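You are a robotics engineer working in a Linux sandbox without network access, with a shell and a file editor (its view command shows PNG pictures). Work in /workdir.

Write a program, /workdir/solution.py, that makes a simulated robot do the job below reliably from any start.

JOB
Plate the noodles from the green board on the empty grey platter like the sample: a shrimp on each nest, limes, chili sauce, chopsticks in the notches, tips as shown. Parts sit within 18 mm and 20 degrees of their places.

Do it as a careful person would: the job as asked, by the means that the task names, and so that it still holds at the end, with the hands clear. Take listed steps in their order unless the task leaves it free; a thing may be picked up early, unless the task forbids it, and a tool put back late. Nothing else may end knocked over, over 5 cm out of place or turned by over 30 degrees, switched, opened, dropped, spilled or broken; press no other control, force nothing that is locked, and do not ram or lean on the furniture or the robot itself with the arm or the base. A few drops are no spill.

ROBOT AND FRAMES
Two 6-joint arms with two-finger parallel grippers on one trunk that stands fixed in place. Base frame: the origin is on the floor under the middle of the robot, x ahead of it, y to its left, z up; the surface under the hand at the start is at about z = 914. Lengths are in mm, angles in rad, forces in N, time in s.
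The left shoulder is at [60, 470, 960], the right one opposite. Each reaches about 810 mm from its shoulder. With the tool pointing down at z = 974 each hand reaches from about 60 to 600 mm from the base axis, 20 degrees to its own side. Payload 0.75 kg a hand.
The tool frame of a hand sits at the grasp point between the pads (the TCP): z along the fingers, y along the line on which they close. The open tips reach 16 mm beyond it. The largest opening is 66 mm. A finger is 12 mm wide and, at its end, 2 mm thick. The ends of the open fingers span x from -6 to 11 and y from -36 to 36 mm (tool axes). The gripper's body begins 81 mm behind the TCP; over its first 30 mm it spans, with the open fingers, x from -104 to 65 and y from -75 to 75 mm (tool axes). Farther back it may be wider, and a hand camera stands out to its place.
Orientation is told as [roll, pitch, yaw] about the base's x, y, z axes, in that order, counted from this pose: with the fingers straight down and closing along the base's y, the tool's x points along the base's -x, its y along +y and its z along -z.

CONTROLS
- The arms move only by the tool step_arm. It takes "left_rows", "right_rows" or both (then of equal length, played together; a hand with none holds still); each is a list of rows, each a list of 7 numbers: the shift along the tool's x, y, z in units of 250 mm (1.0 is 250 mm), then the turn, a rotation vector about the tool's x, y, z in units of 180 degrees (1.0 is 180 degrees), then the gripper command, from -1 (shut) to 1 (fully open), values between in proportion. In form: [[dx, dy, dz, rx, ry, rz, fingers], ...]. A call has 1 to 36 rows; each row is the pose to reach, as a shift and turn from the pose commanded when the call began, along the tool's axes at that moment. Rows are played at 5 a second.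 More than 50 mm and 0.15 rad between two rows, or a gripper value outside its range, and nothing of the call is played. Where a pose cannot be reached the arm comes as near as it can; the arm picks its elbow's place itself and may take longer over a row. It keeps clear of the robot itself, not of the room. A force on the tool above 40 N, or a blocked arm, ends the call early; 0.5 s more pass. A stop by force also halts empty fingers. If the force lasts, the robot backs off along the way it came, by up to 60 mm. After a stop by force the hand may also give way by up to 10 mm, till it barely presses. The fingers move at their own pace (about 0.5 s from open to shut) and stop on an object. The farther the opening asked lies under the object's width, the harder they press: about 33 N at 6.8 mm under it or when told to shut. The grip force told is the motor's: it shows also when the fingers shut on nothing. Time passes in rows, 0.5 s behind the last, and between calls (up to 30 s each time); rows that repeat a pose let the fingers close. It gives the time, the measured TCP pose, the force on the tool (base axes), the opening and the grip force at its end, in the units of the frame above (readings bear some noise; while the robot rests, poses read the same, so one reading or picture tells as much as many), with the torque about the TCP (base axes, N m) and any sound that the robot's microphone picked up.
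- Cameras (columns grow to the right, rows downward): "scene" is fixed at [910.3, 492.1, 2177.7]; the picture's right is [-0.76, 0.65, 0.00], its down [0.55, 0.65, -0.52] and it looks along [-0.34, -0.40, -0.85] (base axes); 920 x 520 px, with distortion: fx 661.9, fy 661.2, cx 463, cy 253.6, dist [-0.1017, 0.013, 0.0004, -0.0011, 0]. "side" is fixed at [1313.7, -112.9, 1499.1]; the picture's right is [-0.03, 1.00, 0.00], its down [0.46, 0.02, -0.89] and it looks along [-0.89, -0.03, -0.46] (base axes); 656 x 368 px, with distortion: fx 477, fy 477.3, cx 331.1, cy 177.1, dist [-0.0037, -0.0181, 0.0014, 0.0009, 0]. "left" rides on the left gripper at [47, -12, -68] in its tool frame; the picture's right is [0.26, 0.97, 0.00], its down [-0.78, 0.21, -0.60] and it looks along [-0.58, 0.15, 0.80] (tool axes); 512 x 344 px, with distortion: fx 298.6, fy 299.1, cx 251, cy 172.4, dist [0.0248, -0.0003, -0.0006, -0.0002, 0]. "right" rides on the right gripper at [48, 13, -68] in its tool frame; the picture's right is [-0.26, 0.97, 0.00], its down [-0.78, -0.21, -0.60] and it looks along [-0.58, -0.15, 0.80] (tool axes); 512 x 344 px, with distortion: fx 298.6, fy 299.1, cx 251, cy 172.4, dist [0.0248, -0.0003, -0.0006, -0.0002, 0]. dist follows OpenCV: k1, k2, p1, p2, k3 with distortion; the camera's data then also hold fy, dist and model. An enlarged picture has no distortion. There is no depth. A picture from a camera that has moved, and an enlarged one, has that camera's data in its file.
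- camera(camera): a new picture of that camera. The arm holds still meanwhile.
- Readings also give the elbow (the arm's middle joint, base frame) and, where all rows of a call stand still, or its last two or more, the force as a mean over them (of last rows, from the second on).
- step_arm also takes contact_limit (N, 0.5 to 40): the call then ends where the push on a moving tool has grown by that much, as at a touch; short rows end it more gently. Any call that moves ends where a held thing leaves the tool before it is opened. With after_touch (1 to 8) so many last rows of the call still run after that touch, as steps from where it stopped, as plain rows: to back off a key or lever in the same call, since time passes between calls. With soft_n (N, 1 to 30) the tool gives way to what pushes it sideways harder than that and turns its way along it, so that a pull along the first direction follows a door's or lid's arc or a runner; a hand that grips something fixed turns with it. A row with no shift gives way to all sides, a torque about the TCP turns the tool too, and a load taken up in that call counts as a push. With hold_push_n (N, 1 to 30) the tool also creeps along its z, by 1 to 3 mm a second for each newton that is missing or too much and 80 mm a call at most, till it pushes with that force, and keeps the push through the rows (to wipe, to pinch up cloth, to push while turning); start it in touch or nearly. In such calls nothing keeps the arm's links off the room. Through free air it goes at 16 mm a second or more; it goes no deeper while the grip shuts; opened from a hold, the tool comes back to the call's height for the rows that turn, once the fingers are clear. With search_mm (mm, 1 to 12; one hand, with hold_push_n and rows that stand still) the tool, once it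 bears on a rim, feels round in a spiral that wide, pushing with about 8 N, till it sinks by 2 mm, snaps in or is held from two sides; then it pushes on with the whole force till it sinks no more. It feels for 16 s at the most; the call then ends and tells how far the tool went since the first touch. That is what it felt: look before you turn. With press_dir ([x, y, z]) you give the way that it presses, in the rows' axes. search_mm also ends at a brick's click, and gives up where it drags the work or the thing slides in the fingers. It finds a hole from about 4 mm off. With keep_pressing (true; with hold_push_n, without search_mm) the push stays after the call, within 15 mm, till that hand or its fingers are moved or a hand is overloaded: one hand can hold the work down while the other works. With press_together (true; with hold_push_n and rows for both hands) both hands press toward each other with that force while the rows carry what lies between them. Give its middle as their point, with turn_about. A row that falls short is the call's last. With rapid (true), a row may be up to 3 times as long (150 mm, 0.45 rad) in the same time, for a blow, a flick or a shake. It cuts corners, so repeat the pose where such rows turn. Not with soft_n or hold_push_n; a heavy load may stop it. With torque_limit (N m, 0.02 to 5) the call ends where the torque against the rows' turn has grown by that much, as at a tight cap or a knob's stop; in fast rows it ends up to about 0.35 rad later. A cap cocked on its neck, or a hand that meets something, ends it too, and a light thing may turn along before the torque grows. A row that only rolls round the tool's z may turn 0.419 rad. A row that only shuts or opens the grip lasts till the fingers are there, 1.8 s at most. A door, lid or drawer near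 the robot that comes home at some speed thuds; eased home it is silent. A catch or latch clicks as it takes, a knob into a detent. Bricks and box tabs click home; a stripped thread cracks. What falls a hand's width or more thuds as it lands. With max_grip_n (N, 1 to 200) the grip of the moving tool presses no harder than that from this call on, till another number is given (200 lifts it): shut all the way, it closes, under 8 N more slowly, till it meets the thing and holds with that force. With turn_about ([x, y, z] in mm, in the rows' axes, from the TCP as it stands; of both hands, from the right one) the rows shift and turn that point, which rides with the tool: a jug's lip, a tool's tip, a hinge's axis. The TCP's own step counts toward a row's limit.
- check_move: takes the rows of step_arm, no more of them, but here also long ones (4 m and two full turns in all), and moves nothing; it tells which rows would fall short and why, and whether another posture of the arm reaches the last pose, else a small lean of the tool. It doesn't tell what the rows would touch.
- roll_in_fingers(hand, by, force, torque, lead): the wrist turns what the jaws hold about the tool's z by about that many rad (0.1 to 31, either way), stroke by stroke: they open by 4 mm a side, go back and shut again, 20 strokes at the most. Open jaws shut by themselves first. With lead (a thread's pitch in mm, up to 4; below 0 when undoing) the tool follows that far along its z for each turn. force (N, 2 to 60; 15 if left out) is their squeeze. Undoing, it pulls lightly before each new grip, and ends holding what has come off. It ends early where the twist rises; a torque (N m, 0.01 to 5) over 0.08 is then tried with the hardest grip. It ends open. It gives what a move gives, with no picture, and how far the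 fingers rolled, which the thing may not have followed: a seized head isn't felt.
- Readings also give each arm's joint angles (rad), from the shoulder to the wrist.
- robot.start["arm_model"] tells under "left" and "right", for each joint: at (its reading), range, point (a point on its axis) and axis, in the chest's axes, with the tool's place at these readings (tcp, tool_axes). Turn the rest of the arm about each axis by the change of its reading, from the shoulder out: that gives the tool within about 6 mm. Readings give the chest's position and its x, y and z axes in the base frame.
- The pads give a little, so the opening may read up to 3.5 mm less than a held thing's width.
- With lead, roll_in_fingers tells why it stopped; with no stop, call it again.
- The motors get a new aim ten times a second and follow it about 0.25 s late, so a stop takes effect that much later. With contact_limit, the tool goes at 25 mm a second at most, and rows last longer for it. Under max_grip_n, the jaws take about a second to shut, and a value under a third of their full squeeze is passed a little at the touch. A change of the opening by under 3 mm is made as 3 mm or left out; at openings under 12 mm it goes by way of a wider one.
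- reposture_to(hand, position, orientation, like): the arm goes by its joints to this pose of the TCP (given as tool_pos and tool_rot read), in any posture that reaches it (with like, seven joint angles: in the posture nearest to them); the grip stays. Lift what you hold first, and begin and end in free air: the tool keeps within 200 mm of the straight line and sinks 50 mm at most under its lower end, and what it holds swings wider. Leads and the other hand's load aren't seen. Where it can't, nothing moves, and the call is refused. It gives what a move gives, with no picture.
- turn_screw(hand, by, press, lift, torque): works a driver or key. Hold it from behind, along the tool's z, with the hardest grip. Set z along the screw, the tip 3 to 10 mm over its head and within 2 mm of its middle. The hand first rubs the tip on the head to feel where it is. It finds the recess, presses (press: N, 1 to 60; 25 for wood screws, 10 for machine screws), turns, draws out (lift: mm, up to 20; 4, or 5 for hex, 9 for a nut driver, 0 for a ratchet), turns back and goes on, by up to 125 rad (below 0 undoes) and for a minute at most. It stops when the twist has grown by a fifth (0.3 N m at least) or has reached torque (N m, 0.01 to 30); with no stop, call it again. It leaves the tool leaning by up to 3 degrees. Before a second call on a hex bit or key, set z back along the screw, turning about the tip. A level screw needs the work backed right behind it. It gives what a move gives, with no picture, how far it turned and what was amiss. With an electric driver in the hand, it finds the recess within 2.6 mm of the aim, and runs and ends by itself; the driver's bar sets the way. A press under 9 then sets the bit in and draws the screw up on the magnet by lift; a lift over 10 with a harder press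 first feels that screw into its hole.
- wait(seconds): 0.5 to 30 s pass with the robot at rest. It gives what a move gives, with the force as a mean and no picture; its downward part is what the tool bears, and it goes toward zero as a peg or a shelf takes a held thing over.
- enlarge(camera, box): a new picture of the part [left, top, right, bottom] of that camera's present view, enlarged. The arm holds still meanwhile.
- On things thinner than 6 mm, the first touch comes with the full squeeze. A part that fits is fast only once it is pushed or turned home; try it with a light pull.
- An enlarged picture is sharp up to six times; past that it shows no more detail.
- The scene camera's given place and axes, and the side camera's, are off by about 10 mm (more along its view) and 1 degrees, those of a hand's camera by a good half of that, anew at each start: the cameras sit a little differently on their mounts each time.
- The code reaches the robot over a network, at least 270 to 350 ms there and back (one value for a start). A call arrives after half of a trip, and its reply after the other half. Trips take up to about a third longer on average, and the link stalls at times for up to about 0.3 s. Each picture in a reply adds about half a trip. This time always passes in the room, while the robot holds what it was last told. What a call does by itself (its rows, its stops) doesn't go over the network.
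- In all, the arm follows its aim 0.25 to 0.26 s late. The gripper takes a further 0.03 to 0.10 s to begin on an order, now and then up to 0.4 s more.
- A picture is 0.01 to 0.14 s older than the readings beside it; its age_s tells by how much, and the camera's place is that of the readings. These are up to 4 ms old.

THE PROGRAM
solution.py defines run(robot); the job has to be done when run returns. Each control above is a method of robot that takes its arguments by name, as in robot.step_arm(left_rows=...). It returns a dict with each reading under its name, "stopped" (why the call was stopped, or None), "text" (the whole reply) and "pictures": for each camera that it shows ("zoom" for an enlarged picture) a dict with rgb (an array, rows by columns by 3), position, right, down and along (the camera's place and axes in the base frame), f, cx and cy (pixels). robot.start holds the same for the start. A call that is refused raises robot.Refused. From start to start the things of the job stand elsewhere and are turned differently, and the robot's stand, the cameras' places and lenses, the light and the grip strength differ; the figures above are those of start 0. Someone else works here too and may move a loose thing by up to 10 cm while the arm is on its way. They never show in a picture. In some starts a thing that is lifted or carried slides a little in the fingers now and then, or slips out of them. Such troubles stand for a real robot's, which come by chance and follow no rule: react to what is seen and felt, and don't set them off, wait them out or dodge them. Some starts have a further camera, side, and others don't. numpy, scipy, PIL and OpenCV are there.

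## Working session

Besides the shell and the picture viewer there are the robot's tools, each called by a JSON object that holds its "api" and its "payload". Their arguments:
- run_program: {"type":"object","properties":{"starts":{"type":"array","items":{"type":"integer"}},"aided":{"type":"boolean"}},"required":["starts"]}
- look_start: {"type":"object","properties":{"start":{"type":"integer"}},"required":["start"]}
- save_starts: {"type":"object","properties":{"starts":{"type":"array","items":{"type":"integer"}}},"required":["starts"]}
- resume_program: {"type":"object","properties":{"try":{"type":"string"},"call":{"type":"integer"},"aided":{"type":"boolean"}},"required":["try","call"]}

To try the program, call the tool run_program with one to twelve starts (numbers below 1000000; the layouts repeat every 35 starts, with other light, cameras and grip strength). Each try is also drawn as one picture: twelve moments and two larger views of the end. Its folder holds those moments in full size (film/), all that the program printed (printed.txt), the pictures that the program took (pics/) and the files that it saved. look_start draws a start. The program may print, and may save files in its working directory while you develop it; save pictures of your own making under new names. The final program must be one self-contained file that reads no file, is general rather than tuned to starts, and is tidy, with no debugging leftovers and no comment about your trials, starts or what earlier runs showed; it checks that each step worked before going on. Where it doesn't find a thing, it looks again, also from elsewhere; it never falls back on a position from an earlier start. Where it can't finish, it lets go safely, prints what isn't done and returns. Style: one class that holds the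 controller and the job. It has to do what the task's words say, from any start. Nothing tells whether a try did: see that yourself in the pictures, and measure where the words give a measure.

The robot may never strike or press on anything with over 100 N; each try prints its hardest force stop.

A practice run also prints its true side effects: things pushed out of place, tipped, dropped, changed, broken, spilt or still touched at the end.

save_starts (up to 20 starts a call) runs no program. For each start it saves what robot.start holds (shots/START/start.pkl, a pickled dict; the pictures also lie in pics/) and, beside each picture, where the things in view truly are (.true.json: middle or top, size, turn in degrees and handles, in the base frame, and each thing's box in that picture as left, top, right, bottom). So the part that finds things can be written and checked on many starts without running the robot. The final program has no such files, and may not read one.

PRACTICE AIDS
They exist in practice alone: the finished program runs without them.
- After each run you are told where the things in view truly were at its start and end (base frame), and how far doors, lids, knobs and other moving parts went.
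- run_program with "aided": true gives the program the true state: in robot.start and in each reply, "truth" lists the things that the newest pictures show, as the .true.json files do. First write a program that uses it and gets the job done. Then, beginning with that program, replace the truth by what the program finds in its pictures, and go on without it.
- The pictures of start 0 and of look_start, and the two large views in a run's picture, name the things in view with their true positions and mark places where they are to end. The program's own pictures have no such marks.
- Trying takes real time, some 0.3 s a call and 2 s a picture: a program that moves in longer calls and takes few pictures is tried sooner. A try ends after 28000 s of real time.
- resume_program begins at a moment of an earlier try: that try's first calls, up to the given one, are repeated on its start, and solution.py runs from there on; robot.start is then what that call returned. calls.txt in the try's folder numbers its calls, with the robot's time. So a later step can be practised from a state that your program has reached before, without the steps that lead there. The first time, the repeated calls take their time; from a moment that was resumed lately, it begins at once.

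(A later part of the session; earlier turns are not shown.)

```bash
cd /workdir; cat src/b_see.py
```

```text
# The calibration is one vector. Each entry: its prior deviations.
CALIBRATION = {
    'scene': (12, 12, 20, 0.018, 0.018, 0.018),
    'platter': (25, 25, 0.08), 'board': (25, 25, 0.08),
    **{(hand, 'joints'): (0.012, 0.004, 0.005, 0.045, 0.035, 0.05) for hand in SIDE},
    **{(hand, 'base'): (5, 4, 1) for hand in SIDE},
    **{(hand, 'tool'): (0.8, 0.5, 0.5) for hand in SIDE},
    **{(hand, 'eye'): (4, 4, 7, 0.006, 0.006, 0.006) for hand in SIDE},
    **{(camera, 'shake'): (0.4, 0.4, 0.4, 0.002, 0.002, 0.002) for camera in ('scene', *SIDE)},
}
SLOT = {name: slice(end - len(CALIBRATION[name]), end)
        for name, end in zip(CALIBRATION, np.cumsum([len(entry) for entry in CALIBRATION.values()]))}
RELAY_COST, SHOVE_COST = 2.0, 7.0
IN_HAND_NOISE = (2.5, 3, 2, 0.25, 0.14, 0.25)  # a smaller slide of a held part, in the tool's axes, is hardly believed


class Plater:
    """The controller and the job."""

    def __init__(self, robot):
        self.robot, self.readings, self.rng = robot, robot.start, np.random.default_rng(0)
        self.spread = np.diag(np.concatenate(list(CALIBRATION.values())) ** 2.0)
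        self.state = np.zeros(len(self.spread))
        self.whites = {camera: [] for camera in ('scene', *SIDE)}
        self.mount = {hand: inverse(self.read_tool(hand)) @ camera_pose(robot.start['pictures'][hand]) for hand in SIDE}
        self.scene_mount = camera_pose(robot.start['pictures']['scene'])
        self.aim = {hand: joints_of(hand, self.read_tool(hand)) for hand in SIDE}
        self.grip, self.aim_spread = dict.fromkeys(SIDE, 1.0), dict.fromkeys(SIDE, AIM_SPREAD)
        self.things, self.held, self.failed_grips, self.tries = [], None, [], dict.fromkeys(KINDS, 0)
        self.grip_costs, self.relays, self.turnovers = {kind: grips.costs for kind, grips in GRIPS.items()}, 0, 0
        self.front_edge, self.notch_vote = 230.0, 0.0
        self.map_ground()

    # -------------------------------------------------------------------------------------- where things are

    def read_tool(self, hand):
        axes = Rotation.from_euler('xyz', self.readings[hand + '_tool_rot']).as_matrix() @ DOWN
        return pose(axes, self.readings[hand + '_tool_pos'])

    def true_tool(self, hand, joints, state):
        tool = tool_of(hand, joints + state[..., SLOT[hand, 'joints']]) @ self.flange(hand, state)
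        return shifted(tool, state[..., SLOT[hand, 'base']])

    @staticmethod
    def flange(hand, state):
        return pose(position=state[..., SLOT[hand, 'tool']]) @ twist(state[..., SLOT[hand, 'shake']])

    def tool(self, hand):
        """Where the tool truly is."""
        return self.true_tool(hand, joints_of(hand, self.read_tool(hand)), self.state)

    def joints_for(self, hand, tool):
        """The joint readings at which the tool is truly at this pose."""
        tool = shifted(tool, -self.state[SLOT[hand, 'base']]) @ inverse(self.flange(hand, self.state))
        return joints_of(hand, tool) - self.state[SLOT[hand, 'joints']]

    def eye(self, hand, state):
        return self.mount[hand] @ twist(state[..., SLOT[hand, 'eye']])

    def camera(self, view, state):
        if view.name == 'scene':
            return view.told @ twist(state[..., SLOT['scene']] + state[..., SLOT['scene', 'shake']])
        joints = joints_of(view.name, view.told @ inverse(self.mount[view.name]))
        return self.true_tool(view.name, joints, state) @ self.eye(view.name, state)

    def tray(self, name, state=None):
        place = (self.state if state is None else state)[..., SLOT[name]]
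        return pose(about(Z, place[..., 2]), place * (1, 1, 0) + COUNTER * Z)

    def nearest_tray(self, thing):
        return min(TRAYS, key=lambda name: (np.abs((inverse(self.tray(name)) @ thing.pose)[:2, 3]) - np.array(TRAY_SIZE[name]) / 2).max())

    def forget(self, name, value=0.0):
        slot = SLOT[name]
        self.state[slot], self.spread[slot], self.spread[:, slot] = value, 0, 0
        self.spread[slot, slot] = np.diag(np.square(CALIBRATION[name]))

    def map_ground(self):
        self.ground = np.full(MAP_SIZE[::-1], COUNTER, np.float32)
        for name, heights in RELIEFS.items():
            back = 2 * (inverse(self.tray(name)) @ pose(position=np.append(MAP_ORIGIN, 0)))[:2, [0, 1, 3]]
            back[:, 2] += np.array(heights.shape[::-1]) // 2
            laid = cv2.warpAffine(heights, back, MAP_SIZE, flags=cv2.INTER_NEAREST | cv2.WARP_INVERSE_MAP)
            self.ground = np.maximum(self.ground, COUNTER + laid)
        x, y = np.meshgrid(*(np.arange(size, dtype=np.float32) + origin for size, origin in zip(MAP_SIZE, MAP_ORIGIN)))
        inland = x - self.front_edge
        beside = transform(self.tray('platter'), TRAYS['platter'].pieces[0])[:, 1].min() - y
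        self.room = np.minimum.reduce([inland, COUNTER_DEPTH - inland, 15 - beside]).astype(np.float32)
        heights = np.maximum(self.ground, COUNTER + np.interp(beside, *SAMPLE_PROFILE)).astype(np.float32)
        self.wider_ground = {margin: grown(heights, margin) for margin in (2, 6, 14)}
        self.wider_ground[14][inland > COUNTER_DEPTH + 20] = COUNTER + STOVE_TOP

    def others(self, thing):
        return [other for other in self.things if other is not thing]

    def knows(self, thing):
        return any(other is thing for other in self.things)

    def missing(self):
        known = [thing.kind for thing in self.things + [self.held] * bool(self.held)]
        return [name for name, kind in KINDS.items() if known.count(name) < kind.count]

    def support(self, kind):
        """The height map that a part of this kind can lie on."""
        return with_things(self.ground, [thing for thing in self.things if kind == 'shrimp' and thing.kind == 'nest'])

    # -------------------------------------------------------------------------------------- seeing

    def picture(self, camera, points=None):
        """A new view; of the scene camera enlarged so that it just shows these points."""
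        if points is None:
            picture = self.robot.camera(camera=camera)['pictures'][camera]
        else:
            lens = self.robot.start['pictures'][camera]
            seen = transform(inverse(self.scene_mount @ twist(self.state[SLOT['scene']])), points)
            flat = seen[:, :2] / seen[:, 2:]
            pixels = flat * (1 + lens['dist'][0] * (flat ** 2).sum(1, keepdims=True)) * lens['f'] + (lens['cx'], lens['cy'])
            whole = np.array(lens['rgb'].shape[1::-1])
            size = whole * np.clip((np.ptp(pixels, axis=0) / whole).max(), 1 / 6, 1)
            corner = np.clip((pixels.min(0) + pixels.max(0) - size) / 2, 0, whole - size)
            picture = self.robot.enlarge(camera=camera, box=[int(v) for v in (*corner, *(corner + size))])['pictures']['zoom']
        view = develop(picture, self.whites[camera])
        view.name = camera
        self.whites[camera].append(view.white)
        self.forget((camera, 'shake'))
        view.pose, view.frame = self.camera(view, self.state), view.hidden
        if camera in SIDE:
            view.opening = self.readings[camera + '_gripper_width']
            self.hide_fingers(view)
        return view

    def finger_sights(self, view):
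        dark = np.clip(-4 * view.colour[..., 2] - 1.4, view.chance['robot'], 1)
        return [Record(view=view, shape=shape, evidence=dark, hidden=view.frame, spacing=1,
                       place=lambda state, y=side * view.opening / 2: inverse(self.eye(view.name, state)) @ pose(position=y * Y))
                for side, shape in FINGERS.items()]

    def hide_fingers(self, view):
        view.hidden = view.frame | (cv2.dilate(view.black.view(np.uint8), np.ones((7, 7), np.uint8)) > 0)
        for sight in self.finger_sights(view):
            view.hidden |= silhouette(view, sight.shape, sight.place(self.state), 4)

    def fit_fingers(self, hand, views):
        """Find the place of a hand's camera on the hand, from the best of several first guesses."""
        fits = []
        for view in views:
            view.hidden = view.frame
        sights = [sight for view in views[::2] for sight in self.finger_sights(view)]
        for guess in grid((-8, 0, 8), (-4, 4), (-9, 9)):
            self.forget((hand, 'eye'), np.append(guess, (0, 0, 0)))
            state, spread = fit_outlines(sights, self.state, self.spread, (12, 10, 8, 6, 4, 3, 2, 1, 0.7))
            fits.append((np.nan_to_num([sight.share for sight in sights]).mean(), state, spread))
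        share, self.state, self.spread = max(fits, key=lambda fit: fit[0])
        self.fits = fits
        for view in views:
            self.hide_fingers(view)
        return share > 0.75

    def find_tray(self, view, name):
        """Find a tray anew, as a rectangle of its colour and size. The sample's platter shows less of the colour."""
        chance, spots = from_above(view, view.chance[name] * ~view.hidden, COUNTER + 12, 4)
        chance[spots[..., 0] < 250] = 0
        old, offsets = self.state[SLOT[name]].copy(), grid(*[np.arange(-240, 241, 4)] * 2)[:, ::-1]
        near = np.linalg.norm(spots - old[:2], axis=-1) < 150 if old.any() else spots[..., 0] < 620
        found = []
        for angle in old[2] + np.radians(np.arange(-90, 90, 2)):
            out = (np.abs(offsets @ about(Z, angle)[:2, :2]) - np.array(TRAY_SIZE[name]) / 2).max(1).reshape(121, 121)
            inside, border, ring = out < 0, (out < 0) & (out > -20), (out > 4) & (out < 24)
            template = (inside / inside.sum() + border / border.sum()) / 2 - ring / ring.sum()
            score = cv2.filter2D(chance, -1, template, borderType=cv2.BORDER_CONSTANT)[near]
            found.append((score.max(), (*spots[near][score.argmax()], angle)))
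        score, place = max(found)
        self.score = score
        if score > 0.35:
            riders = [thing for thing in self.things if self.nearest_tray(thing) == name]
            before = self.tray(name)
            self.forget(name, place)
            for thing in riders:
                thing.pose = self.tray(name) @ inverse(before) @ thing.pose
            self.map_ground()
        return score > 0.35

    def find_front_edge(self, view):
        """The plain counter ends at the first unbroken line toward the robot; with none in view, at the nearest tray."""
        colour, spots = (layer[65:515, :80] for layer in from_above(view, view.colour, COUNTER, 2))
        lines = np.percentile(np.linalg.norm(colour[:, 4:] - colour[:, :-4], axis=-1), 15, axis=0) > 0.045
        nearest_tray = min(transform(self.tray(name), shape.pieces[0])[:, 0].min() for name, shape in TRAYS.items())
        self.front_edge = max(spots[0, :-4, 0][lines], default=nearest_tray - 10)
        self.map_ground()

    def cover(self, view, things, margin=3):
        hidden = view.hidden.copy()
        for thing in things:
            hidden |= silhouette(view, KINDS[thing.kind].shape, inverse(view.pose) @ thing.pose, margin)
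        return hidden

    def screen(self, view, frame):
        """The pixels in which a tray may hide the foot of a thing that lies behind it, at this pose."""
        middle, hidden = frame[:3, 3], np.zeros_like(view.hidden)
        levels = height_at(self.ground, middle + np.outer((0, 10, 20, 25), unit((view.pose[:3, 3] - middle) * (1, 1, 0))))
        for name, shape in TRAYS.items() if levels[0] == COUNTER < levels.max() else ():
            hidden |= silhouette(view, shape, inverse(view.pose) @ self.tray(name)) & (view.chance[name] > 0.3)
        return hidden

    def tray_sights(self, view):
        """The platter is seen by the top of its rim, the board together with its dark sides."""
        hidden = self.cover(view, self.things + [self.held] * bool(self.held))
        evidence = {name: np.exp(-((view.colour[..., :2] - np.float32(SURFACES[name][:2])) ** 2).sum(-1) / 0.013)
                    for name in TRAYS}
        evidence['board'] = np.clip(-5 * view.colour[..., 2] - 1.75, evidence['board'], 1)
        return [Record(name=name, view=view, shape=shape, hidden=hidden, spacing=4, evidence=evidence[name],
                       place=lambda state, name=name: inverse(self.camera(view, state)) @ self.tray(name, state))
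                for name, shape in TRAYS.items()]

    def fit_trays(self, views, reaches):
        """Refine the calibration on the trays' outlines. Gives the sights that do not match."""
        sights = [sight for view in views for sight in self.tray_sights(view)]
        state, spread = fit_outlines(sights, self.state, self.spread, reaches)
        wrong = [sight for sight in sights if sight.share < 0.4]
        self.sights = sights
        if wrong:
            state, spread = fit_outlines([sight for sight in sights if sight.share >= 0.4], self.state, self.spread, reaches)
        for thing in self.things:
            nearest = self.nearest_tray(thing)
            thing.pose = self.tray(nearest, state) @ inverse(self.tray(nearest)) @ thing.pose
        self.state, self.spread = state, spread
        for view in views:
            view.pose = self.camera(view, state)
        self.map_ground()
        return wrong

    def orient_board(self, view):
        """Turn the board's frame so that its rests lie under the red chopsticks."""
        strip = grid(np.arange(-130, 20, 2), np.arange(-105, -40), (REST_TOP + 4,))
        placed = inverse(view.pose) @ self.tray('board')
        here, opposite = (lookup(view.chance['red'], project(view, transform(placed, strip * (k, k, 1)))).sum() for k in (1, -1))
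        if opposite > here:
            self.state[SLOT['board']][2] += np.pi
            self.map_ground()

    def weigh_notches(self, view):
        """Add to the vote on which end of the platter has the notches: there the rim's brightness varies."""
        rims = np.array([grid(end * np.arange(96, 147), side * np.array([80.5, 82, 83.5]), (17,))
                         for end in (1, -1) for side in (1, -1)])
        pixels = project(view, transform(inverse(view.pose) @ self.tray('platter'), rims))
        if not lookup(self.cover(view, self.things).view(np.uint8), pixels, cv2.INTER_NEAREST).any():
            light = lookup(view.colour, pixels)[..., 2].reshape(2, 2, -1, 3)
            variation = np.abs(light[:, :, 3:] - light[:, :, :-3]).mean((1, 2, 3))
            self.notch_vote += np.log(variation[0] / variation[1])

    def quality(self, view, thing, hidden):
        """The share of a thing that is in view, and how well that share matches (1 is best)."""
        placed = inverse(view.pose) @ thing.pose
        evidence = evidence_for(view, thing.kind, hidden)
        match, area = agreement(view, thing.kind, evidence, placed)
        evidence[~hidden] = NEUTRAL + 1
        visible = agreement(view, thing.kind, evidence, placed)[0]
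        return visible / area, match / max(visible, 1e-6) / (1 - NEUTRAL)

    def seat(self, thing):
        """Lay a thing level on its support where it cannot be leaning, or hardly is. Gives whether it lies level."""
        shape, heights = KINDS[thing.kind].shape, self.support(thing.kind)
        level = levelled(shape, thing.pose, heights)
        even = np.ptp(height_at(heights, transform(level, shape.skin * (1.1, 1.1, 1)))) < 1
        offset = np.abs((transform(level, shape.skin) - transform(thing.pose, shape.skin))[:, 2]).max()
        if offset < (12 if even else 4):
            thing.pose = level
        return thing.pose is level

    def polish(self, view, thing, hidden):
        """Fit a thing's outline, and rate how well the thing then explains the picture."""
        level = thing is not self.held and self.seat(thing)
        kind, placed = KINDS[thing.kind], inverse(view.pose) @ thing.pose
        evidence = np.minimum(evidence_for(view, thing.kind, view.frame).max(-1), 1)
        sight = Record(view=view, shape=kind.shape, evidence=evidence, hidden=hidden, spacing=2,
                       place=lambda step: placed @ twist(step))
        doubt = kind.doubt * ((1, 1, 0.2, 0.2, 0.2, 1) if level else (1, 1, 0.3, 0.6, 0.6, 1) if thing is self.held else 1)
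        step = fit_outlines([sight], np.zeros(6), np.diag(doubt ** 2), (3, 3, 2, 2, 1.5, 1.2))[0]
        if sight.share > 0.35:
            thing.pose = thing.pose @ twist(step)
            if level:
                self.seat(thing)
        thing.edge, (thing.visible, thing.match) = np.nan_to_num(sight.share), self.quality(view, thing, hidden)
        thing.score = thing.visible * (thing.match + thing.edge - 0.9) + 0.1 * seated(thing.kind, thing.pose)
        return thing

    def locate(self, view, kind, starts, hidden):
        """The part that explains the picture best, near these poses or, for a lime that fits badly, rolled over."""
        best = self.best_fit(view, kind, starts, hidden)
        if kind == 'lime' and best.edge < 0.7 and best.match > 0.3:
            other = self.best_fit(view, kind, pose(POSTURES[kind].reshape(-1, 3, 3), best.pose[:3, 3]), hidden)
            best = other if other.score > best.score + 0.15 else best
        return best

    def best_fit(self, view, kind, starts, hidden):
        """The part that explains the picture best, of those that lie stable near these poses."""
        shape, evidence, heights, back = KINDS[kind].shape, evidence_for(view, kind, hidden), self.support(kind), inverse(view.pose)
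        area, fits = agreement(view, kind, evidence, back @ starts)[1].mean() * (1 - NEUTRAL), []

        def judge(poses):
            poses = lowered(shape, poses, heights)
            steady = seated(kind, poses) - wobble(shape, poses, heights)
            return poses, agreement(view, kind, evidence, back @ poses)[0] / area + 0.1 * steady
        untilted = climb(judge, starts, KINDS[kind].play * (1, 1, 1, 0, 0, 1), 9, self.rng)
        for found in (*untilted[:2], *climb(judge, starts, KINDS[kind].play, 11, self.rng)[:3]):
            if kind == 'lime':  # of one that lies on its skin, the face toward the robot counts as the upper one
                found = min(found, found @ LIME_FLIP,
                            key=lambda frame: min(lean(frame), 1.6) - 0.01 * frame[:3, 2] @ unit(homeward(frame[:3, 3])))
            if kind == 'stick':
                slid = found @ pose(position=np.outer(np.arange(-30, 31), Y))
                drift = np.linalg.norm(slid[:, None, :3, 3] - starts[:, :3, 3], axis=-1).min(1)
                found = slid[(agreement(view, kind, evidence, back @ slid)[0] / area - 0.002 * drift).argmax()]
            fits.append(self.polish(view, Record(kind=kind, pose=found, overturned=None), hidden))
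            fits[-1].score -= 0.1 * wobble(shape, lowered(shape, fits[-1].pose, heights), heights)
        return max(fits, key=lambda fit: fit.score)

    def in_front(self, view, thing):
        distance = [np.linalg.norm(other.pose[:3, 3] - view.pose[:3, 3]) - 2 * other.pose[2, 3]
                    for other in (thing, *self.things)]
        nearer = [other for other, d in zip(self.things, distance[1:]) if d < distance[0] and other is not thing]
        return nearer + [self.held] * bool(self.held)

    def track(self, view, thing, focus):
        """Drop a thing that is gone, and follow one that has clearly moved or is in focus."""
        hidden, before = self.cover(view, self.in_front(view, thing)) | self.screen(view, thing.pose), thing.pose
        (visible, match), distance = self.quality(view, thing, hidden), np.linalg.norm(before[:3, 3] - view.pose[:3, 3])
        if visible < (0.12 if focus else 0.3) or not focus and self.quality(view, thing, view.frame)[0] < 0.97:
            return
        best = self.polish(view, Record(kind=thing.kind, pose=before), hidden)
        if best.edge < 0.8 or best.match < 0.85 or lean(best.pose) > 0.05 or thing.kind == 'stick':
            starts = shifted(before, self.rng.normal(0, 4, (4, 3)) * (1, 1, 0)) if thing.kind == 'lime' else before[None]
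            found = self.locate(view, thing.kind, starts, hidden)
            best = found if found.score > best.score + (0.03 if focus else 0.15) else best
        old, new = project(view, transform(inverse(view.pose) @ np.array([before, best.pose]), KINDS[thing.kind].shape.skin))
        swing = difference(before, best.pose)[3:]
        thing.match, thing.edge = best.match, best.edge
        if best.match < (0.25 if thing.kind == 'nest' else 0.5) or focus and best.edge < 0.5:
            if match < 0.1 or not focus:
                self.things = self.others(thing)
        elif focus or np.linalg.norm(new - old, axis=1).max() * distance / view.f > 3.5:
            thing.pose, thing.overturned = best.pose, thing.overturned if np.linalg.norm(swing) < 1 else None
            if focus and thing.kind == 'lime' and lean(thing.pose) < 0.7:
                self.check_face(view, thing, hidden)
        if thing.kind == 'shrimp' and np.linalg.norm(swing) < 0.15:
            trust = 1 if best.edge > 0.8 else 0 if focus else 0.3  # a faint outline tells little of its turn
            thing.pose = pose(before[:3, :3] @ turn(trust * swing), thing.pose[:3, 3])

    def check_face(self, view, lime, hidden):
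        """Note whether a lime shows its plain cut face, not the lined one of the sample. (None: not seen yet.)"""
        face, shifts = inverse(view.pose) @ lime.pose @ LIME_FACE, grid(*[np.linspace(-2.5, 2.5, 11)] * 2, (0,))
        pixels = project(view, transform(face, LIME_LINES.reshape(-1, 3, 3) + shifts[:, None, None]))
        clear = ~lookup(hidden.view(np.uint8), pixels, cv2.INTER_NEAREST).any((0, 2))
        facing = -unit(face[:3, 3]) @ face[:3, 2]
        if facing > 0.22 and clear.mean() > 0.5:
            whiter = lookup(view.colour, pixels[:, clear])[..., 1] @ (0.5, -1, 0.5)
            lime.lines = whiter.clip(-0.1, 0.1).mean(1).max(), facing
            lime.overturned = whiter.clip(-0.1, 0.1).mean(1).max() < 0.035 * facing and self.turnovers < 5

    def detect(self, view, least):
        """Look for the parts that are not known yet. Colour and outline together have to match at least this well."""
        for name in self.missing():
            hidden = self.cover(view, [thing for thing in self.things if (name, thing.kind) != ('shrimp', 'nest')], 1)
            for starts in islice(self.guesses(view, name, hidden), KINDS[name].count + 2):
                thing = self.locate(view, name, starts, hidden | self.screen(view, starts[0]))
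                if thing.visible > 0.5 and thing.match > 0.6 and thing.edge > 0.25 and thing.match + thing.edge > least:
                    hidden = hidden | self.cover(view, [thing], 1)
                    if self.quality(view, thing, view.hidden)[0] > 0.95:
                        self.things.append(thing)
                if name not in self.missing():
                    break

    def guesses(self, view, name, hidden):
        """For each likely place of a part, as seen from above, yield starting poses."""
        kind, heights = KINDS[name], self.support(name)[::2, ::2]
        evidence = evidence_for(view, name, hidden)[..., 0] * ~hidden
        if name == 'shrimp':
            evidence += view.chance['red'] * ~hidden
        elif name != 'stick':
            evidence = evidence_for(view, name, hidden).max(-1) * ~hidden
        above, spots = from_above(view, evidence, heights + kind.half, 2)
        above[self.room[::2, ::2] < 8] = 0
        above[np.linalg.norm(spots - view.pose[:2, 3], axis=-1) > view.f / 0.6] = 0
        angles, size = np.linspace(0, 2 * np.pi, 90 if name == 'stick' else 1, endpoint=False), 57 if name == 'stick' else 16
        response, angle_at = np.zeros((2, *above.shape))
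        for angle in angles:
            points = kind.shape.points[kind.shape.parts == 0] if name == 'stick' else kind.shape.points
            template = np.zeros((2 * size + 1,) * 2, np.float32)
            hull = cv2.convexHull(np.round((points @ about(Z, angle).T)[:, :2] / 2 + size).astype(np.int32))
            cv2.fillConvexPoly(template, hull, 1)
            fit = cv2.filter2D(above, -1, template / template.sum(), borderType=cv2.BORDER_CONSTANT)
            response, angle_at = np.maximum(fit, response), np.where(fit > response, angle, angle_at)
        while response.max() > 0.3:
            at = np.unravel_index(response.argmax(), response.shape)
            spot, angle = np.append(spots[at], heights[at] + kind.half), angle_at[at]
            local = (spots - spots[at]) @ about(Z, angle)[:2, :2]
            response[np.linalg.norm(local / ((12, 130) if name == 'stick' else 36), axis=-1) < 1] = 0
            sight = (view.pose[:3, 3] - spot) / (view.pose[2, 3] - spot[2])
            if name == 'shrimp' and height_at(self.support(name), spot + 30 * sight[None])[0] > heights[at] + 20:
                spot = spot + 30 * sight  # what seems to lie behind a nest lies on it
            if name == 'stick':
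                yield np.array([pose(about(Z, angle + back * np.pi), spot - 50 * back * about(Z, angle)[:, 1] + rise * sight)
                                for back, rise in product((0, 1), (0, 7, 14))])
            else:
                yield pose(about(Z, np.linspace(0, 2 * np.pi, 2 if kind.round else 8, endpoint=False)), spot)

    def misplaced_trays(self, view):
        """Refine the calibration on a view. Gives the names of the trays that it does not show in their places."""
        for name in TRAYS:
            self.spread[SLOT[name], SLOT[name]] += np.diag(np.square([0.4, 0.4, 0.002]))
        return [sight.name for sight in self.fit_trays([view], (4, 3, 2, 1.5))]
```

```bash
cd /workdir; cat src/c_plan.py src/d_move.py
```

```text
    # -------------------------------------------------------------------------------------- planning

    def obstacles(self, things):
        """Height maps of the trays and these things: with a tight margin, with an easy one, and for travel."""
        return Record(**{name: with_things(self.wider_ground[margin], things, margin) + np.float32(FLOOR_GAP)
                         for name, margin in (('tight', 2), ('easy', 6), ('far', 14))})

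    def strain(self, hand, tools, openings, widths, obstacles):
        """The cost of tool poses: infinite out of reach or in collision, else low where upright and roomy."""
        joints = self.joints_for(hand, tools)
        possible = ((joints > JOINT_RANGE[0]) & (joints < JOINT_RANGE[1])).all(-1) & (lean(tools) > np.pi - 1)
        costs, tools, joints = np.full(possible.shape, np.inf), tools[possible], joints[possible]
        if len(tools):
            openings, widths = (np.broadcast_to(values, possible.shape)[possible] for values in (openings, widths))
            fingers = np.concatenate([fingers_at(tools, openings), fingers_at(tools, widths, FINGER_POINTS[:6])], 1)
            tight, easy, body, far = ((points[..., 2] - height_at(heights, points)).min(-1) for points, heights in (
                (fingers, obstacles.tight), (fingers, obstacles.easy),
                (transform(tools, BODY_POINTS), obstacles.easy), (transform(tools, BODY_POINTS), obstacles.far)))
            cost = ((np.pi - lean(tools)) / 0.6) ** 2 + 4 * np.maximum(0.8 - joints[:, 2], 0) + (joints[:, 5] / 5) ** 2
            costs[possible] = np.where((tight > 0) & (body > 5), cost + (easy < 0) + (far < 15), np.inf)
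        return costs

    def holds(self, hand, kind, placed, turns, obstacles, which=slice(None)):
        """For a part at these poses, each grip's cost and tool pose, with the best of the turns."""
        grips = GRIPS[kind]
        tools = (placed[..., None, :, :] @ turns.poses)[..., None, :, :] @ grips.tools[which]
        costs = self.strain(hand, tools, grips.openings[which], grips.widths[which], obstacles) + turns.costs[:, None]
        return costs.min(-2), np.take_along_axis(tools, costs.argmin(-2)[..., None, :, None, None], -4)[..., 0, :, :, :]

    def pick_costs(self, hand, thing):
        grips = GRIPS[thing.kind]
        costs, tools = self.holds(hand, thing.kind, thing.pose, AS_IT_LIES[thing.kind], self.obstacles(self.others(thing)))
        for failed in self.failed_grips:
            costs = costs + np.exp(-((difference(failed, tools) / np.repeat((25, 0.25), 3)) ** 2).sum(-1))
        if thing.kind == 'lime':  # tips that are meant to slide on the ground must neither miss it nor meet a step
            wide, narrow = (fingers_at(tools, gap, FINGER_POINTS[:6]) for gap in (grips.openings, grips.widths - 4))
            wide = wide[..., 2] - height_at(-grown(-self.ground, 2), wide)
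            narrow = narrow[..., 2] - height_at(self.ground, narrow)
            uneven = (lean(thing.pose) > 0.1) | (wide.min(-1) > 3) | ((wide > 7) & (narrow < 2.5)).any(-1)
            costs = costs + 2 * SHOVE_COST * (uneven & (grips.heights > 0))
        return costs + self.grip_costs[thing.kind], tools

    def put_costs(self, hand, kind, goal, turns, things):
        return self.holds(hand, kind, goal, turns, self.obstacles(things))[0]

    def free_spots(self, kind, others):
        """Poses between the arms at which a part can be set down for a while, and their costs."""
        shape, spots = KINDS[kind].shape, grid(np.arange(300, 561, 15), np.arange(-210, 211, 15), (0,))
        distance = np.max([np.linalg.norm((spots - shoulder(hand))[:, :2], axis=1) for hand in SIDE], 0)
        angles = np.radians([0] if KINDS[kind].round else range(0, 360, 20))
        poses, base = pose(about(Z, angles), spots[:, None]), shape.points[shape.normals[:, 2] < -0.5]
        feet = transform(poses, base[::len(base) // 30])
        level = height_at(self.wider_ground[6], feet).max(-1)
        margin, least = (14, 0.99) if kind == 'lime' else (6, 0.75)
        borne = (height_at(-grown(-self.ground, margin), feet) == level[..., None]).mean(-1)
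        free = height_at(with_things(np.zeros_like(self.ground), others, 20), feet).max(-1) == 0
        poses[..., 2, 3] = level - shape.skin[:, 2].min()
        room = height_at(self.room, feet).min(-1)
        costs = 4 * (1 - borne) + 0.6 * (level == COUNTER) + np.maximum(60 - room, 0) / 20
        costs = np.where(free & (borne > least) & (room > (15 if kind == 'stick' else 35)), costs, np.inf)
        order, chosen = np.argsort(costs.min(1) + distance / 30), []
        for k in order[np.isfinite(costs.min(1)[order])]:
            if len(chosen) < 16 and all(np.linalg.norm(spots[k] - spots[other]) > 25 for other in chosen):
                chosen.append(k)
        usable = np.isfinite(costs[chosen])
        return poses[chosen][usable], costs[chosen][usable]

    def by_spots(self, hand, kind, costs, spots, turns, obstacles):
        """For each spot, the least cost of a move between it and the pose that these grip costs are for."""
        costs = np.where((GRIPS[kind].heights > FLOOR_GAP) | (kind == 'lime'), costs, np.inf)
        order = np.argsort(costs)
        firsts = np.sort(np.unique(GRIPS[kind].families[order], return_index=True)[1])
        which = order[firsts][np.isfinite(costs[order[firsts]])][:30]
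        if not len(which) or not len(spots):
            return np.full(len(spots), np.inf)
        return (self.holds(hand, kind, spots, turns, obstacles, which)[0] + costs[which]).min(-1)

    def spot_moves(self, thing, picks, puts, turn_over=False):
        """Each hand's best move of a thing to a free spot, from which it goes on with the grips that puts rates."""
        kind, others = thing.kind, self.others(thing)
        (spots, costs), obstacles = self.free_spots(kind, others), self.obstacles(others)
        onward = np.min([self.by_spots(hand, kind, puts[hand] + self.grip_costs[kind], spots, FOR_A_WHILE[kind], obstacles)
                         for hand in SIDE], 0)
        costs = costs + (np.minimum(onward, 3 * RELAY_COST) if turn_over else onward)
        planned, allowed = (TURN_OVER, TURN_OVER) if turn_over else (FOR_A_WHILE[kind], LEEWAY[kind])
        totals = {hand: costs + self.by_spots(hand, kind, picks[hand], spots, planned, obstacles) for hand in SIDE}
        return [Record(cost=total.min() + RELAY_COST * (1 + self.relays), hand=hand, goal=spots[total.argmin()], turns=allowed)
                for hand, total in totals.items() if len(spots)]

    def route(self, thing, goal):
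        """The best next move toward a goal: straight there, or to a free spot from which another grip gets there.

        With no goal, the thing is just set aside. So is, first of all, a shrimp on a nest that has to move.
        """
        kind, others, aside = thing.kind, self.others(thing), goal is None
        for other in others:
            if (kind, other.kind) == ('nest', 'shrimp') and np.linalg.norm((other.pose - thing.pose)[:2, 3]) < 28:
                move = self.route(other, None)
                if np.isfinite(move.cost):
                    return move
        picks = {hand: self.pick_costs(hand, thing)[0] for hand in SIDE}
        puts = {hand: GRIPS[kind].costs if aside else self.put_costs(hand, kind, goal, LEEWAY[kind], others) for hand in SIDE}
        moves = [Record(cost=np.inf if aside or thing.overturned else (picks[hand] + puts[hand]).min(), hand=hand, goal=goal,
                        turns=LEEWAY[kind]) for hand in SIDE]
        if thing.overturned:
            moves += self.spot_moves(thing, picks, puts, turn_over=True)
            moves += self.spot_moves(thing, picks, dict.fromkeys(SIDE, TURNING_COSTS))
        elif min(move.cost for move in moves) > RELAY_COST * (1 + self.relays):
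            moves += self.spot_moves(thing, picks, puts)
        move = min(moves, key=lambda move: move.cost)
        move.thing, move.final, move.path = thing, move.goal is goal, None
        best_pick, best_put = (min(costs.min() for costs in table.values()) for table in (picks, puts))
        if kind in ('lime', 'shrimp') and np.isfinite(best_put) and (np.isinf(move.cost) or best_pick > SHOVE_COST):
            shove = self.plan_shove(thing)
            if shove and (np.isinf(move.cost) or shove.cost < best_pick):
                return shove
        return move

    def plan_shove(self, thing):
        """A push with the inside of a finger that takes a thing onto level, open ground, and never up a step. Or None."""
        middle, others = thing.pose[:3, 3], self.others(thing)
        skin, obstacles = KINDS[thing.kind].shape.skin @ thing.pose[:3, :3].T, self.obstacles(others)
        crowd, level, moves = with_things(self.ground, others, 5), height_at(self.ground, middle + skin).max(), []
        tilts, flips = np.radians(grid(TILTS[::2], (0, 180))).T
        for angle, length in product(np.radians(range(0, 360, 15)), (15, 25, 35, 45, 60)):
            way = about(Z, angle) @ Y
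            end, swept = middle + length * way, middle + skin + np.linspace(8, length, 8)[:, None, None] * way
            uneven = [np.ptp(height_at(crowd, end + scale * skin)) > 1 for scale in (1.15, 1.5, 1.9)]
            room = height_at(self.room, end[None])[0]
            if uneven[0] or room < 30 or height_at(crowd, swept).max() > level:
                continue
            back, front = (skin @ way).min(), (skin @ way).max()
            opening = min(front - back + 14, OPEN)
            steps = np.linspace((front + back) / 2, back + length + opening / 2, 10)
            axes = about(Z, angle) @ about(Y, tilts) @ DOWN @ about(Z, flips)
            tools = pose(axes[:, None], middle + np.outer(steps, way)) @ pose(position=-TIP)
            fingers = fingers_at(tools, opening)
            tools = shifted(tools, ((height_at(self.wider_ground[6], fingers) - fingers[..., 2]).max(-1) + 2.5)[..., None] * Z)
            height = height_at(self.ground, end[None])[0] + KINDS[thing.kind].half
            too_high = ((tools @ pose(position=TIP))[..., 2, 3] > np.linspace(middle[2], height, 10) + 3.5).any(-1)
            jams = height > middle[2] and lean(thing.pose) > 0.44
            tumbles = height < middle[2] - 8.5
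            remote = np.linalg.norm(homeward(end))
            cost = SHOVE_COST + abs(length - 25) / 40 + 0.6 * sum(uneven) + max(remote - 560, 0) / 25 + max(60 - room, 0) / 15
            for hand in SIDE:
                costs = self.strain(hand, tools, opening, opening, obstacles).max(-1) + 6 * (jams or tumbles) + 8 * too_high
                moves.append(Record(cost=cost + costs.min(), hand=hand, thing=thing, path=tools[costs.argmin()], opening=opening))
        return min((move for move in moves if np.isfinite(move.cost)), key=lambda move: move.cost, default=None)

    def choose_grip(self, move, near=None):
        """The best grip for a move, if possible close to a tool pose that was chosen before. None if it is a bad one."""
        thing = move.thing
        costs, tools = self.pick_costs(move.hand, thing)
        costs = costs + self.put_costs(move.hand, thing.kind, move.goal, move.turns, self.others(thing))
        if near is not None:
            costs = costs + np.minimum(2 * np.linalg.norm(difference(near, tools)[:, 3:], axis=1), 1)
        k, grips = costs.argmin(), GRIPS[thing.kind]
        return Record(tool=tools[k], width=grips.widths[k], opening=grips.openings[k]) if costs[k] < move.cost + 5 else None

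    def places(self):
        """The sample's places on the empty platter (the farthest a little nearer), each with the thing that fills it."""
        places = []
        for kind, x, y, degrees in SAMPLE:
            ideal = self.tray('platter') @ pose(about(Z, np.radians(degrees)), (x, y, 0))
            inward = homeward(ideal[:3, 3])
            nearer = 0 if kind == 'stick' else np.clip((np.linalg.norm(inward) - 630) / 6, 0, 9)
            place = Record(kind=kind, ideal=ideal, pose=shifted(ideal, nearer * unit(inward)), ready=True)
            if kind == 'shrimp':
                nest = next(other.thing for other in places if np.linalg.norm((other.pose - place.pose)[:2, 3]) < 5)
                place.ready = nest is not None
                if nest:
                    place.pose[:2, 3] = np.clip(place.pose[:2, 3], nest.pose[:2, 3] - 2.5, nest.pose[:2, 3] + 2.5)
            place.pose = lowered(KINDS[kind].shape, place.pose, self.support(kind) if place.ready else self.ground + 30)
            place.thing = next((thing for thing in self.things if self.fills(thing, place)), None)
            places.append(place)
        return places

    @staticmethod
    def fills(thing, place):
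        if thing.kind != place.kind or thing.overturned or not place.ready:
            return False
        offset = inverse(place.pose) @ thing.pose
        if thing.kind == 'stick':
            ends = transform(offset, np.outer((-1, 1), 82 * Y))
            return np.abs(ends[:, 0]).max() < 4 and offset[1, 1] > 0 and abs(offset[1, 3]) < 11
        turned = 0 if KINDS[thing.kind].round else abs(heading(offset))
        return (np.linalg.norm(offset[:3, 3]) < 11 and np.linalg.norm((thing.pose - place.ideal)[:2, 3]) < 15
                and turned < np.radians(15) and lean(offset) < 0.3)

    def loose(self, places):
        return [thing for thing in self.things if not any(thing is place.thing for place in places)]

    def ease(self, place, things):
        costs = [self.put_costs(hand, place.kind, place.pose, LEEWAY[place.kind], things) for hand in SIDE]
        return np.min(costs + GRIPS[place.kind].costs)

    def next_move(self, places):
        """Follow the task's order, but put off a part that keeps failing or would be badly in the way of a later one."""
        done = [place.thing for place in places if place.thing]
        empty = [place for place in places if not place.thing]
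        costs = [self.ease(place, done) for place in empty]
        kinds = sorted(KINDS, key=lambda name: self.tries[name] // (7 * KINDS[name].count))
        queue = [place for _, place in sorted(zip(costs, empty), key=lambda pair: (kinds.index(pair[1].kind), -pair[0]))]
        for strict in (True, False):
            for place in queue:
                added = [place] + [other for other in empty if not other.ready and
                                   np.linalg.norm((other.pose - place.pose)[:2, 3]) < 5]
                if not place.ready or strict and any(
                        self.ease(other, done + added) > cost + 2.5 for other, cost in zip(empty, costs)
                        if 5 < np.linalg.norm((other.pose - place.pose)[:2, 3]) < 170):
                    continue
                moves = [self.route(thing, place.pose) for thing in self.loose(places)
                         if thing.kind == place.kind and self.is_free(place, thing)]
                move = min(moves, key=lambda move: move.cost, default=None)
                if move and np.isfinite(move.cost):
                    return move
        return None

    def rescue(self, spot):
        """A move that sets the thing at this spot aside or, if it is hemmed in, a neighbour. Or None."""
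        near = [thing for thing in self.things if np.linalg.norm(thing.pose[:2, 3] - spot[:2]) < 75]
        if not any(np.linalg.norm(thing.pose[:3, 3] - spot) < 15 for thing in near):
            return None
        near.sort(key=lambda thing: np.linalg.norm(thing.pose[:2, 3] - spot[:2]))
        return next((move for move in (self.route(thing, None) for thing in near) if np.isfinite(move.cost)), None)

    def is_free(self, place, thing):
        """Whether nothing but this thing lies on a place."""
        points = transform(place.pose, KINDS[place.kind].shape.skin)
        heights = with_things(np.zeros_like(self.ground), self.others(thing))
        return (height_at(heights, points) < points[:, 2] + 4).all()

    # -------------------------------------------------------------------------------------- moving

    def within_reach(self, hand, tools):
        """The poses, drawn toward the shoulder as far as the arm's length and the wrist's bend ask."""
        for _ in range(15):
            wrist = wrist_of(hand, tools) - self.state[SLOT[hand, 'base']]
            too_far = np.linalg.norm(wrist[..., :2], axis=-1) - np.sqrt(STRETCH ** 2 - wrist[..., 2] ** 2)
            too_bent = self.joints_for(hand, tools)[..., 4] - (JOINT_STOPS[1, 4] - 0.04)
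            pull = np.where(too_far > 0.1, too_far, np.maximum(110 * too_bent, 0))
            if pull.max() < 0.1:
                break
            tools = shifted(tools, -pull[..., None] * unit(wrist * (1, 1, 0)))
        return tools

    def play(self, hand, aims, **limits):
        """Command these joint angles, one in each row. Gives whether all were played."""
        for first in range(0, len(aims), 36):
            steps = difference(tool_of(hand, self.aim[hand]), tool_of(hand, np.array(aims[first:first + 36])))
            rows = np.c_[steps / np.repeat((250, np.pi), 3), np.full(len(steps), self.grip[hand])]
            try:
                self.readings = self.robot.step_arm(**{hand + '_rows': rows.tolist()}, **limits)
            except self.robot.Refused:
                return False
            self.aim[hand] = aims[first + len(steps) - 1]
            if self.readings['stopped'] or 'out of reach' in self.readings['text']:
                self.aim[hand], self.aim_spread[hand] = joints_of(hand, self.read_tool(hand)), AIM_SPREAD
                return False
        return True

    def move(self, hand, waypoints, pace, touching=False):
        """Lead the tool on straight lines through true poses, at a pace in mm a row. Gives whether it was not stopped.

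        Each joint's aim is set ahead by its sag and its friction. What is left of an error corrects the next
        aims, unless the move is meant to end in a touch.
        """
        path, aims = [], [self.aim[hand]]
        for start, end in zip([self.tool(hand), *waypoints], waypoints):
            step = difference(start, end)
            count = int(max(np.linalg.norm(step[:3]) / pace, np.linalg.norm(step[3:]) / min(pace / 200, 0.13))) + 1
            path.extend(start @ twist(np.outer(np.arange(1, count + 1) / count, step)))
        joints = before = joints_of(hand, self.read_tool(hand))
        lead = self.aim[hand] + slack(hand, joints)[0] - joints
        way = np.unwrap([joints, *self.joints_for(hand, self.within_reach(hand, np.array(path)))], axis=0)
        if np.abs(way - way.clip(*JOINT_STOPS)).max() > 0.6:  # the wrist would wind up
            return False
        for wanted in way[1:].clip(*JOINT_STOPS):
            sag, band = slack(hand, wanted)
            moving = np.abs(wanted - joints) > 4e-4
            lead = np.where(moving, np.sign(wanted - joints) * band, np.clip(lead, -band, band))
            joints = np.where(moving, wanted, joints)
            aims.extend(in_rows(hand, aims[-1], joints - sag + lead))
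        if not self.play(hand, aims[1:]):
            return False
        if not touching:
            self.learn_aim(hand, joints_of(hand, self.read_tool(hand)) - joints, joints != before)
        return True

    def learn_aim(self, hand, error, driven):
        """Rows count from a commanded pose that is not told. Estimate it from the joints' errors (a Kalman step)."""
        def corrected(step):
            return joints_of(hand, MIDDLE @ twist(step) @ inverse(MIDDLE) @ tool_of(hand, self.aim[hand]))
        slopes = (corrected(1e-5 * np.eye(6)) - corrected(np.zeros(6))).T / 1e-5
        spread, noise = self.aim_spread[hand] + AIM_DRIFT, np.diag(np.where(driven, 1, 25) * JOINT_SCATTER ** 2)
        total = slopes @ spread @ slopes.T + noise
        total += noise * max(error @ np.linalg.solve(total, error) / 12 - 1, 0)
        gain = spread @ slopes.T @ np.linalg.inv(total)
        self.aim[hand], self.aim_spread[hand] = corrected(gain @ error), spread - gain @ slopes @ spread

    def miss(self, hand, target):
        """How far the tool is from a target."""
        return np.linalg.norm(self.tool(hand)[:3, 3] - self.within_reach(hand, target)[:3, 3])

    def settle(self, hand, target, pace):
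        """Go to the target and correct what is left of an error. Gives whether the tool got there."""
        for tolerance in (1.5, 1.5, 2.5, 3.5, 3.5):
            if not self.move(hand, [target], pace) or self.miss(hand, target) > 8:
                break
            if self.miss(hand, target) < tolerance:
                return True
        return False

    def upward_push(self, hand):
        """The push from below on the tool as the shoulder feels it: of all joints, it shows the least friction."""
        arm = (self.tool(hand)[:3, 3] - shoulder(hand)) / 1000
        moment = np.cross(arm, self.readings[hand + '_contact_force']) + self.readings[hand + '_ft_torque']
        return np.cross(Z, moment) @ arm / (arm[:2] @ arm[:2])

    def touch_down(self, hand, target):
        """Go on a little past the target, until the floor is felt. Gives whether the tool was not stopped."""
        for depth in range(1, 8):
            if not self.move(hand, [shifted(target, -depth * Z)], 3, touching=True):
                return False
            if self.upward_push(hand) > 3.5:
                break
        return True

    def set_fingers(self, hand, opening, **limits):
        self.grip[hand] = 2 * opening / OPEN - 1
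        self.play(hand, [self.aim[hand]] * 2, **limits)
        return self.readings[hand + '_gripper_width']

    def headroom(self, hand, tools, heights):
        """How far the hand and its load are above the height map at these poses."""
        opening = max(self.readings[hand + '_gripper_width'], (self.grip[hand] + 1) * OPEN / 2)
        points = [fingers_at(tools, opening), transform(tools, BODY_POINTS)]
        if self.held:
            points.append(transform(tools @ self.held.in_hand, KINDS[self.held.kind].shape.skin))
        points = np.concatenate(points, -2)
        return (points[..., 2] - height_at(heights, points)).min(-1)

    def travel(self, hand, target, pace=36):
        """Rise as far as things on the way ask, swing over by the joints with the load level, and come down.

        Gives whether the tool got there.
        """
        heights = self.obstacles(self.things).far
        for attempt in range(3):
            start = self.tool(hand)
            ends = joints_of(hand, np.array([start, self.within_reach(hand, target)]))
            swing = np.linalg.norm(target[:3, 3] - start[:3, 3]) / pace + np.abs(ends[1] - ends[0]).max() / 0.2
            arc = tool_of(hand, np.linspace(*ends, int(swing) + 2))
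            for _ in range(3 if self.held and attempt == 0 else 0):
                ups = (arc @ self.held.in_hand)[:, :3, 2]
                arc[:, :3, :3] = turn(np.cross(ups, unit(np.linspace(ups[0], ups[-1], len(arc))))) @ arc[:, :3, :3]
            for _ in range(2):
                arc = self.within_reach(hand, arc)
                needed = arc[:, 2, 3] + np.maximum(12 - self.headroom(hand, arc, heights), 0)
                arc[:, 2, 3] = (needed - 0.4 * np.linalg.norm(arc[:, None, :2, 3] - arc[:, :2, 3], axis=-1)).max(1)
            easy_start = shifted(start, min(8, arc[0, 2, 3] - start[2, 3]) * Z)
            easy_end = shifted(target, min(10, arc[-1, 2, 3] - target[2, 3]) * Z)
            if self.move(hand, [easy_start, *arc, easy_end, target], pace) and self.miss(hand, target) < 7:
                return True
            if self.held and not self.still_holds(hand):
                break
        return False

    def pinches(self, hand, thing):
        """Whether the fingers are still as far apart as the thing keeps them."""
        return self.readings[hand + '_gripper_width'] > max(0.6 * thing.width, thing.shut + 2)

    def still_holds(self, hand):
        self.set_fingers(hand, self.held.shut)
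        return self.pinches(hand, self.held)

    def park(self, hand):
        """Take an empty hand out of the scene camera's view and out of the other arm's way."""
        target = pose(about(Z, -0.9 * SIDE[hand]) @ DOWN, (250, -700 * SIDE[hand], 1140))
        if self.miss(hand, target) > 40:
            self.travel(hand, target, 42)
```

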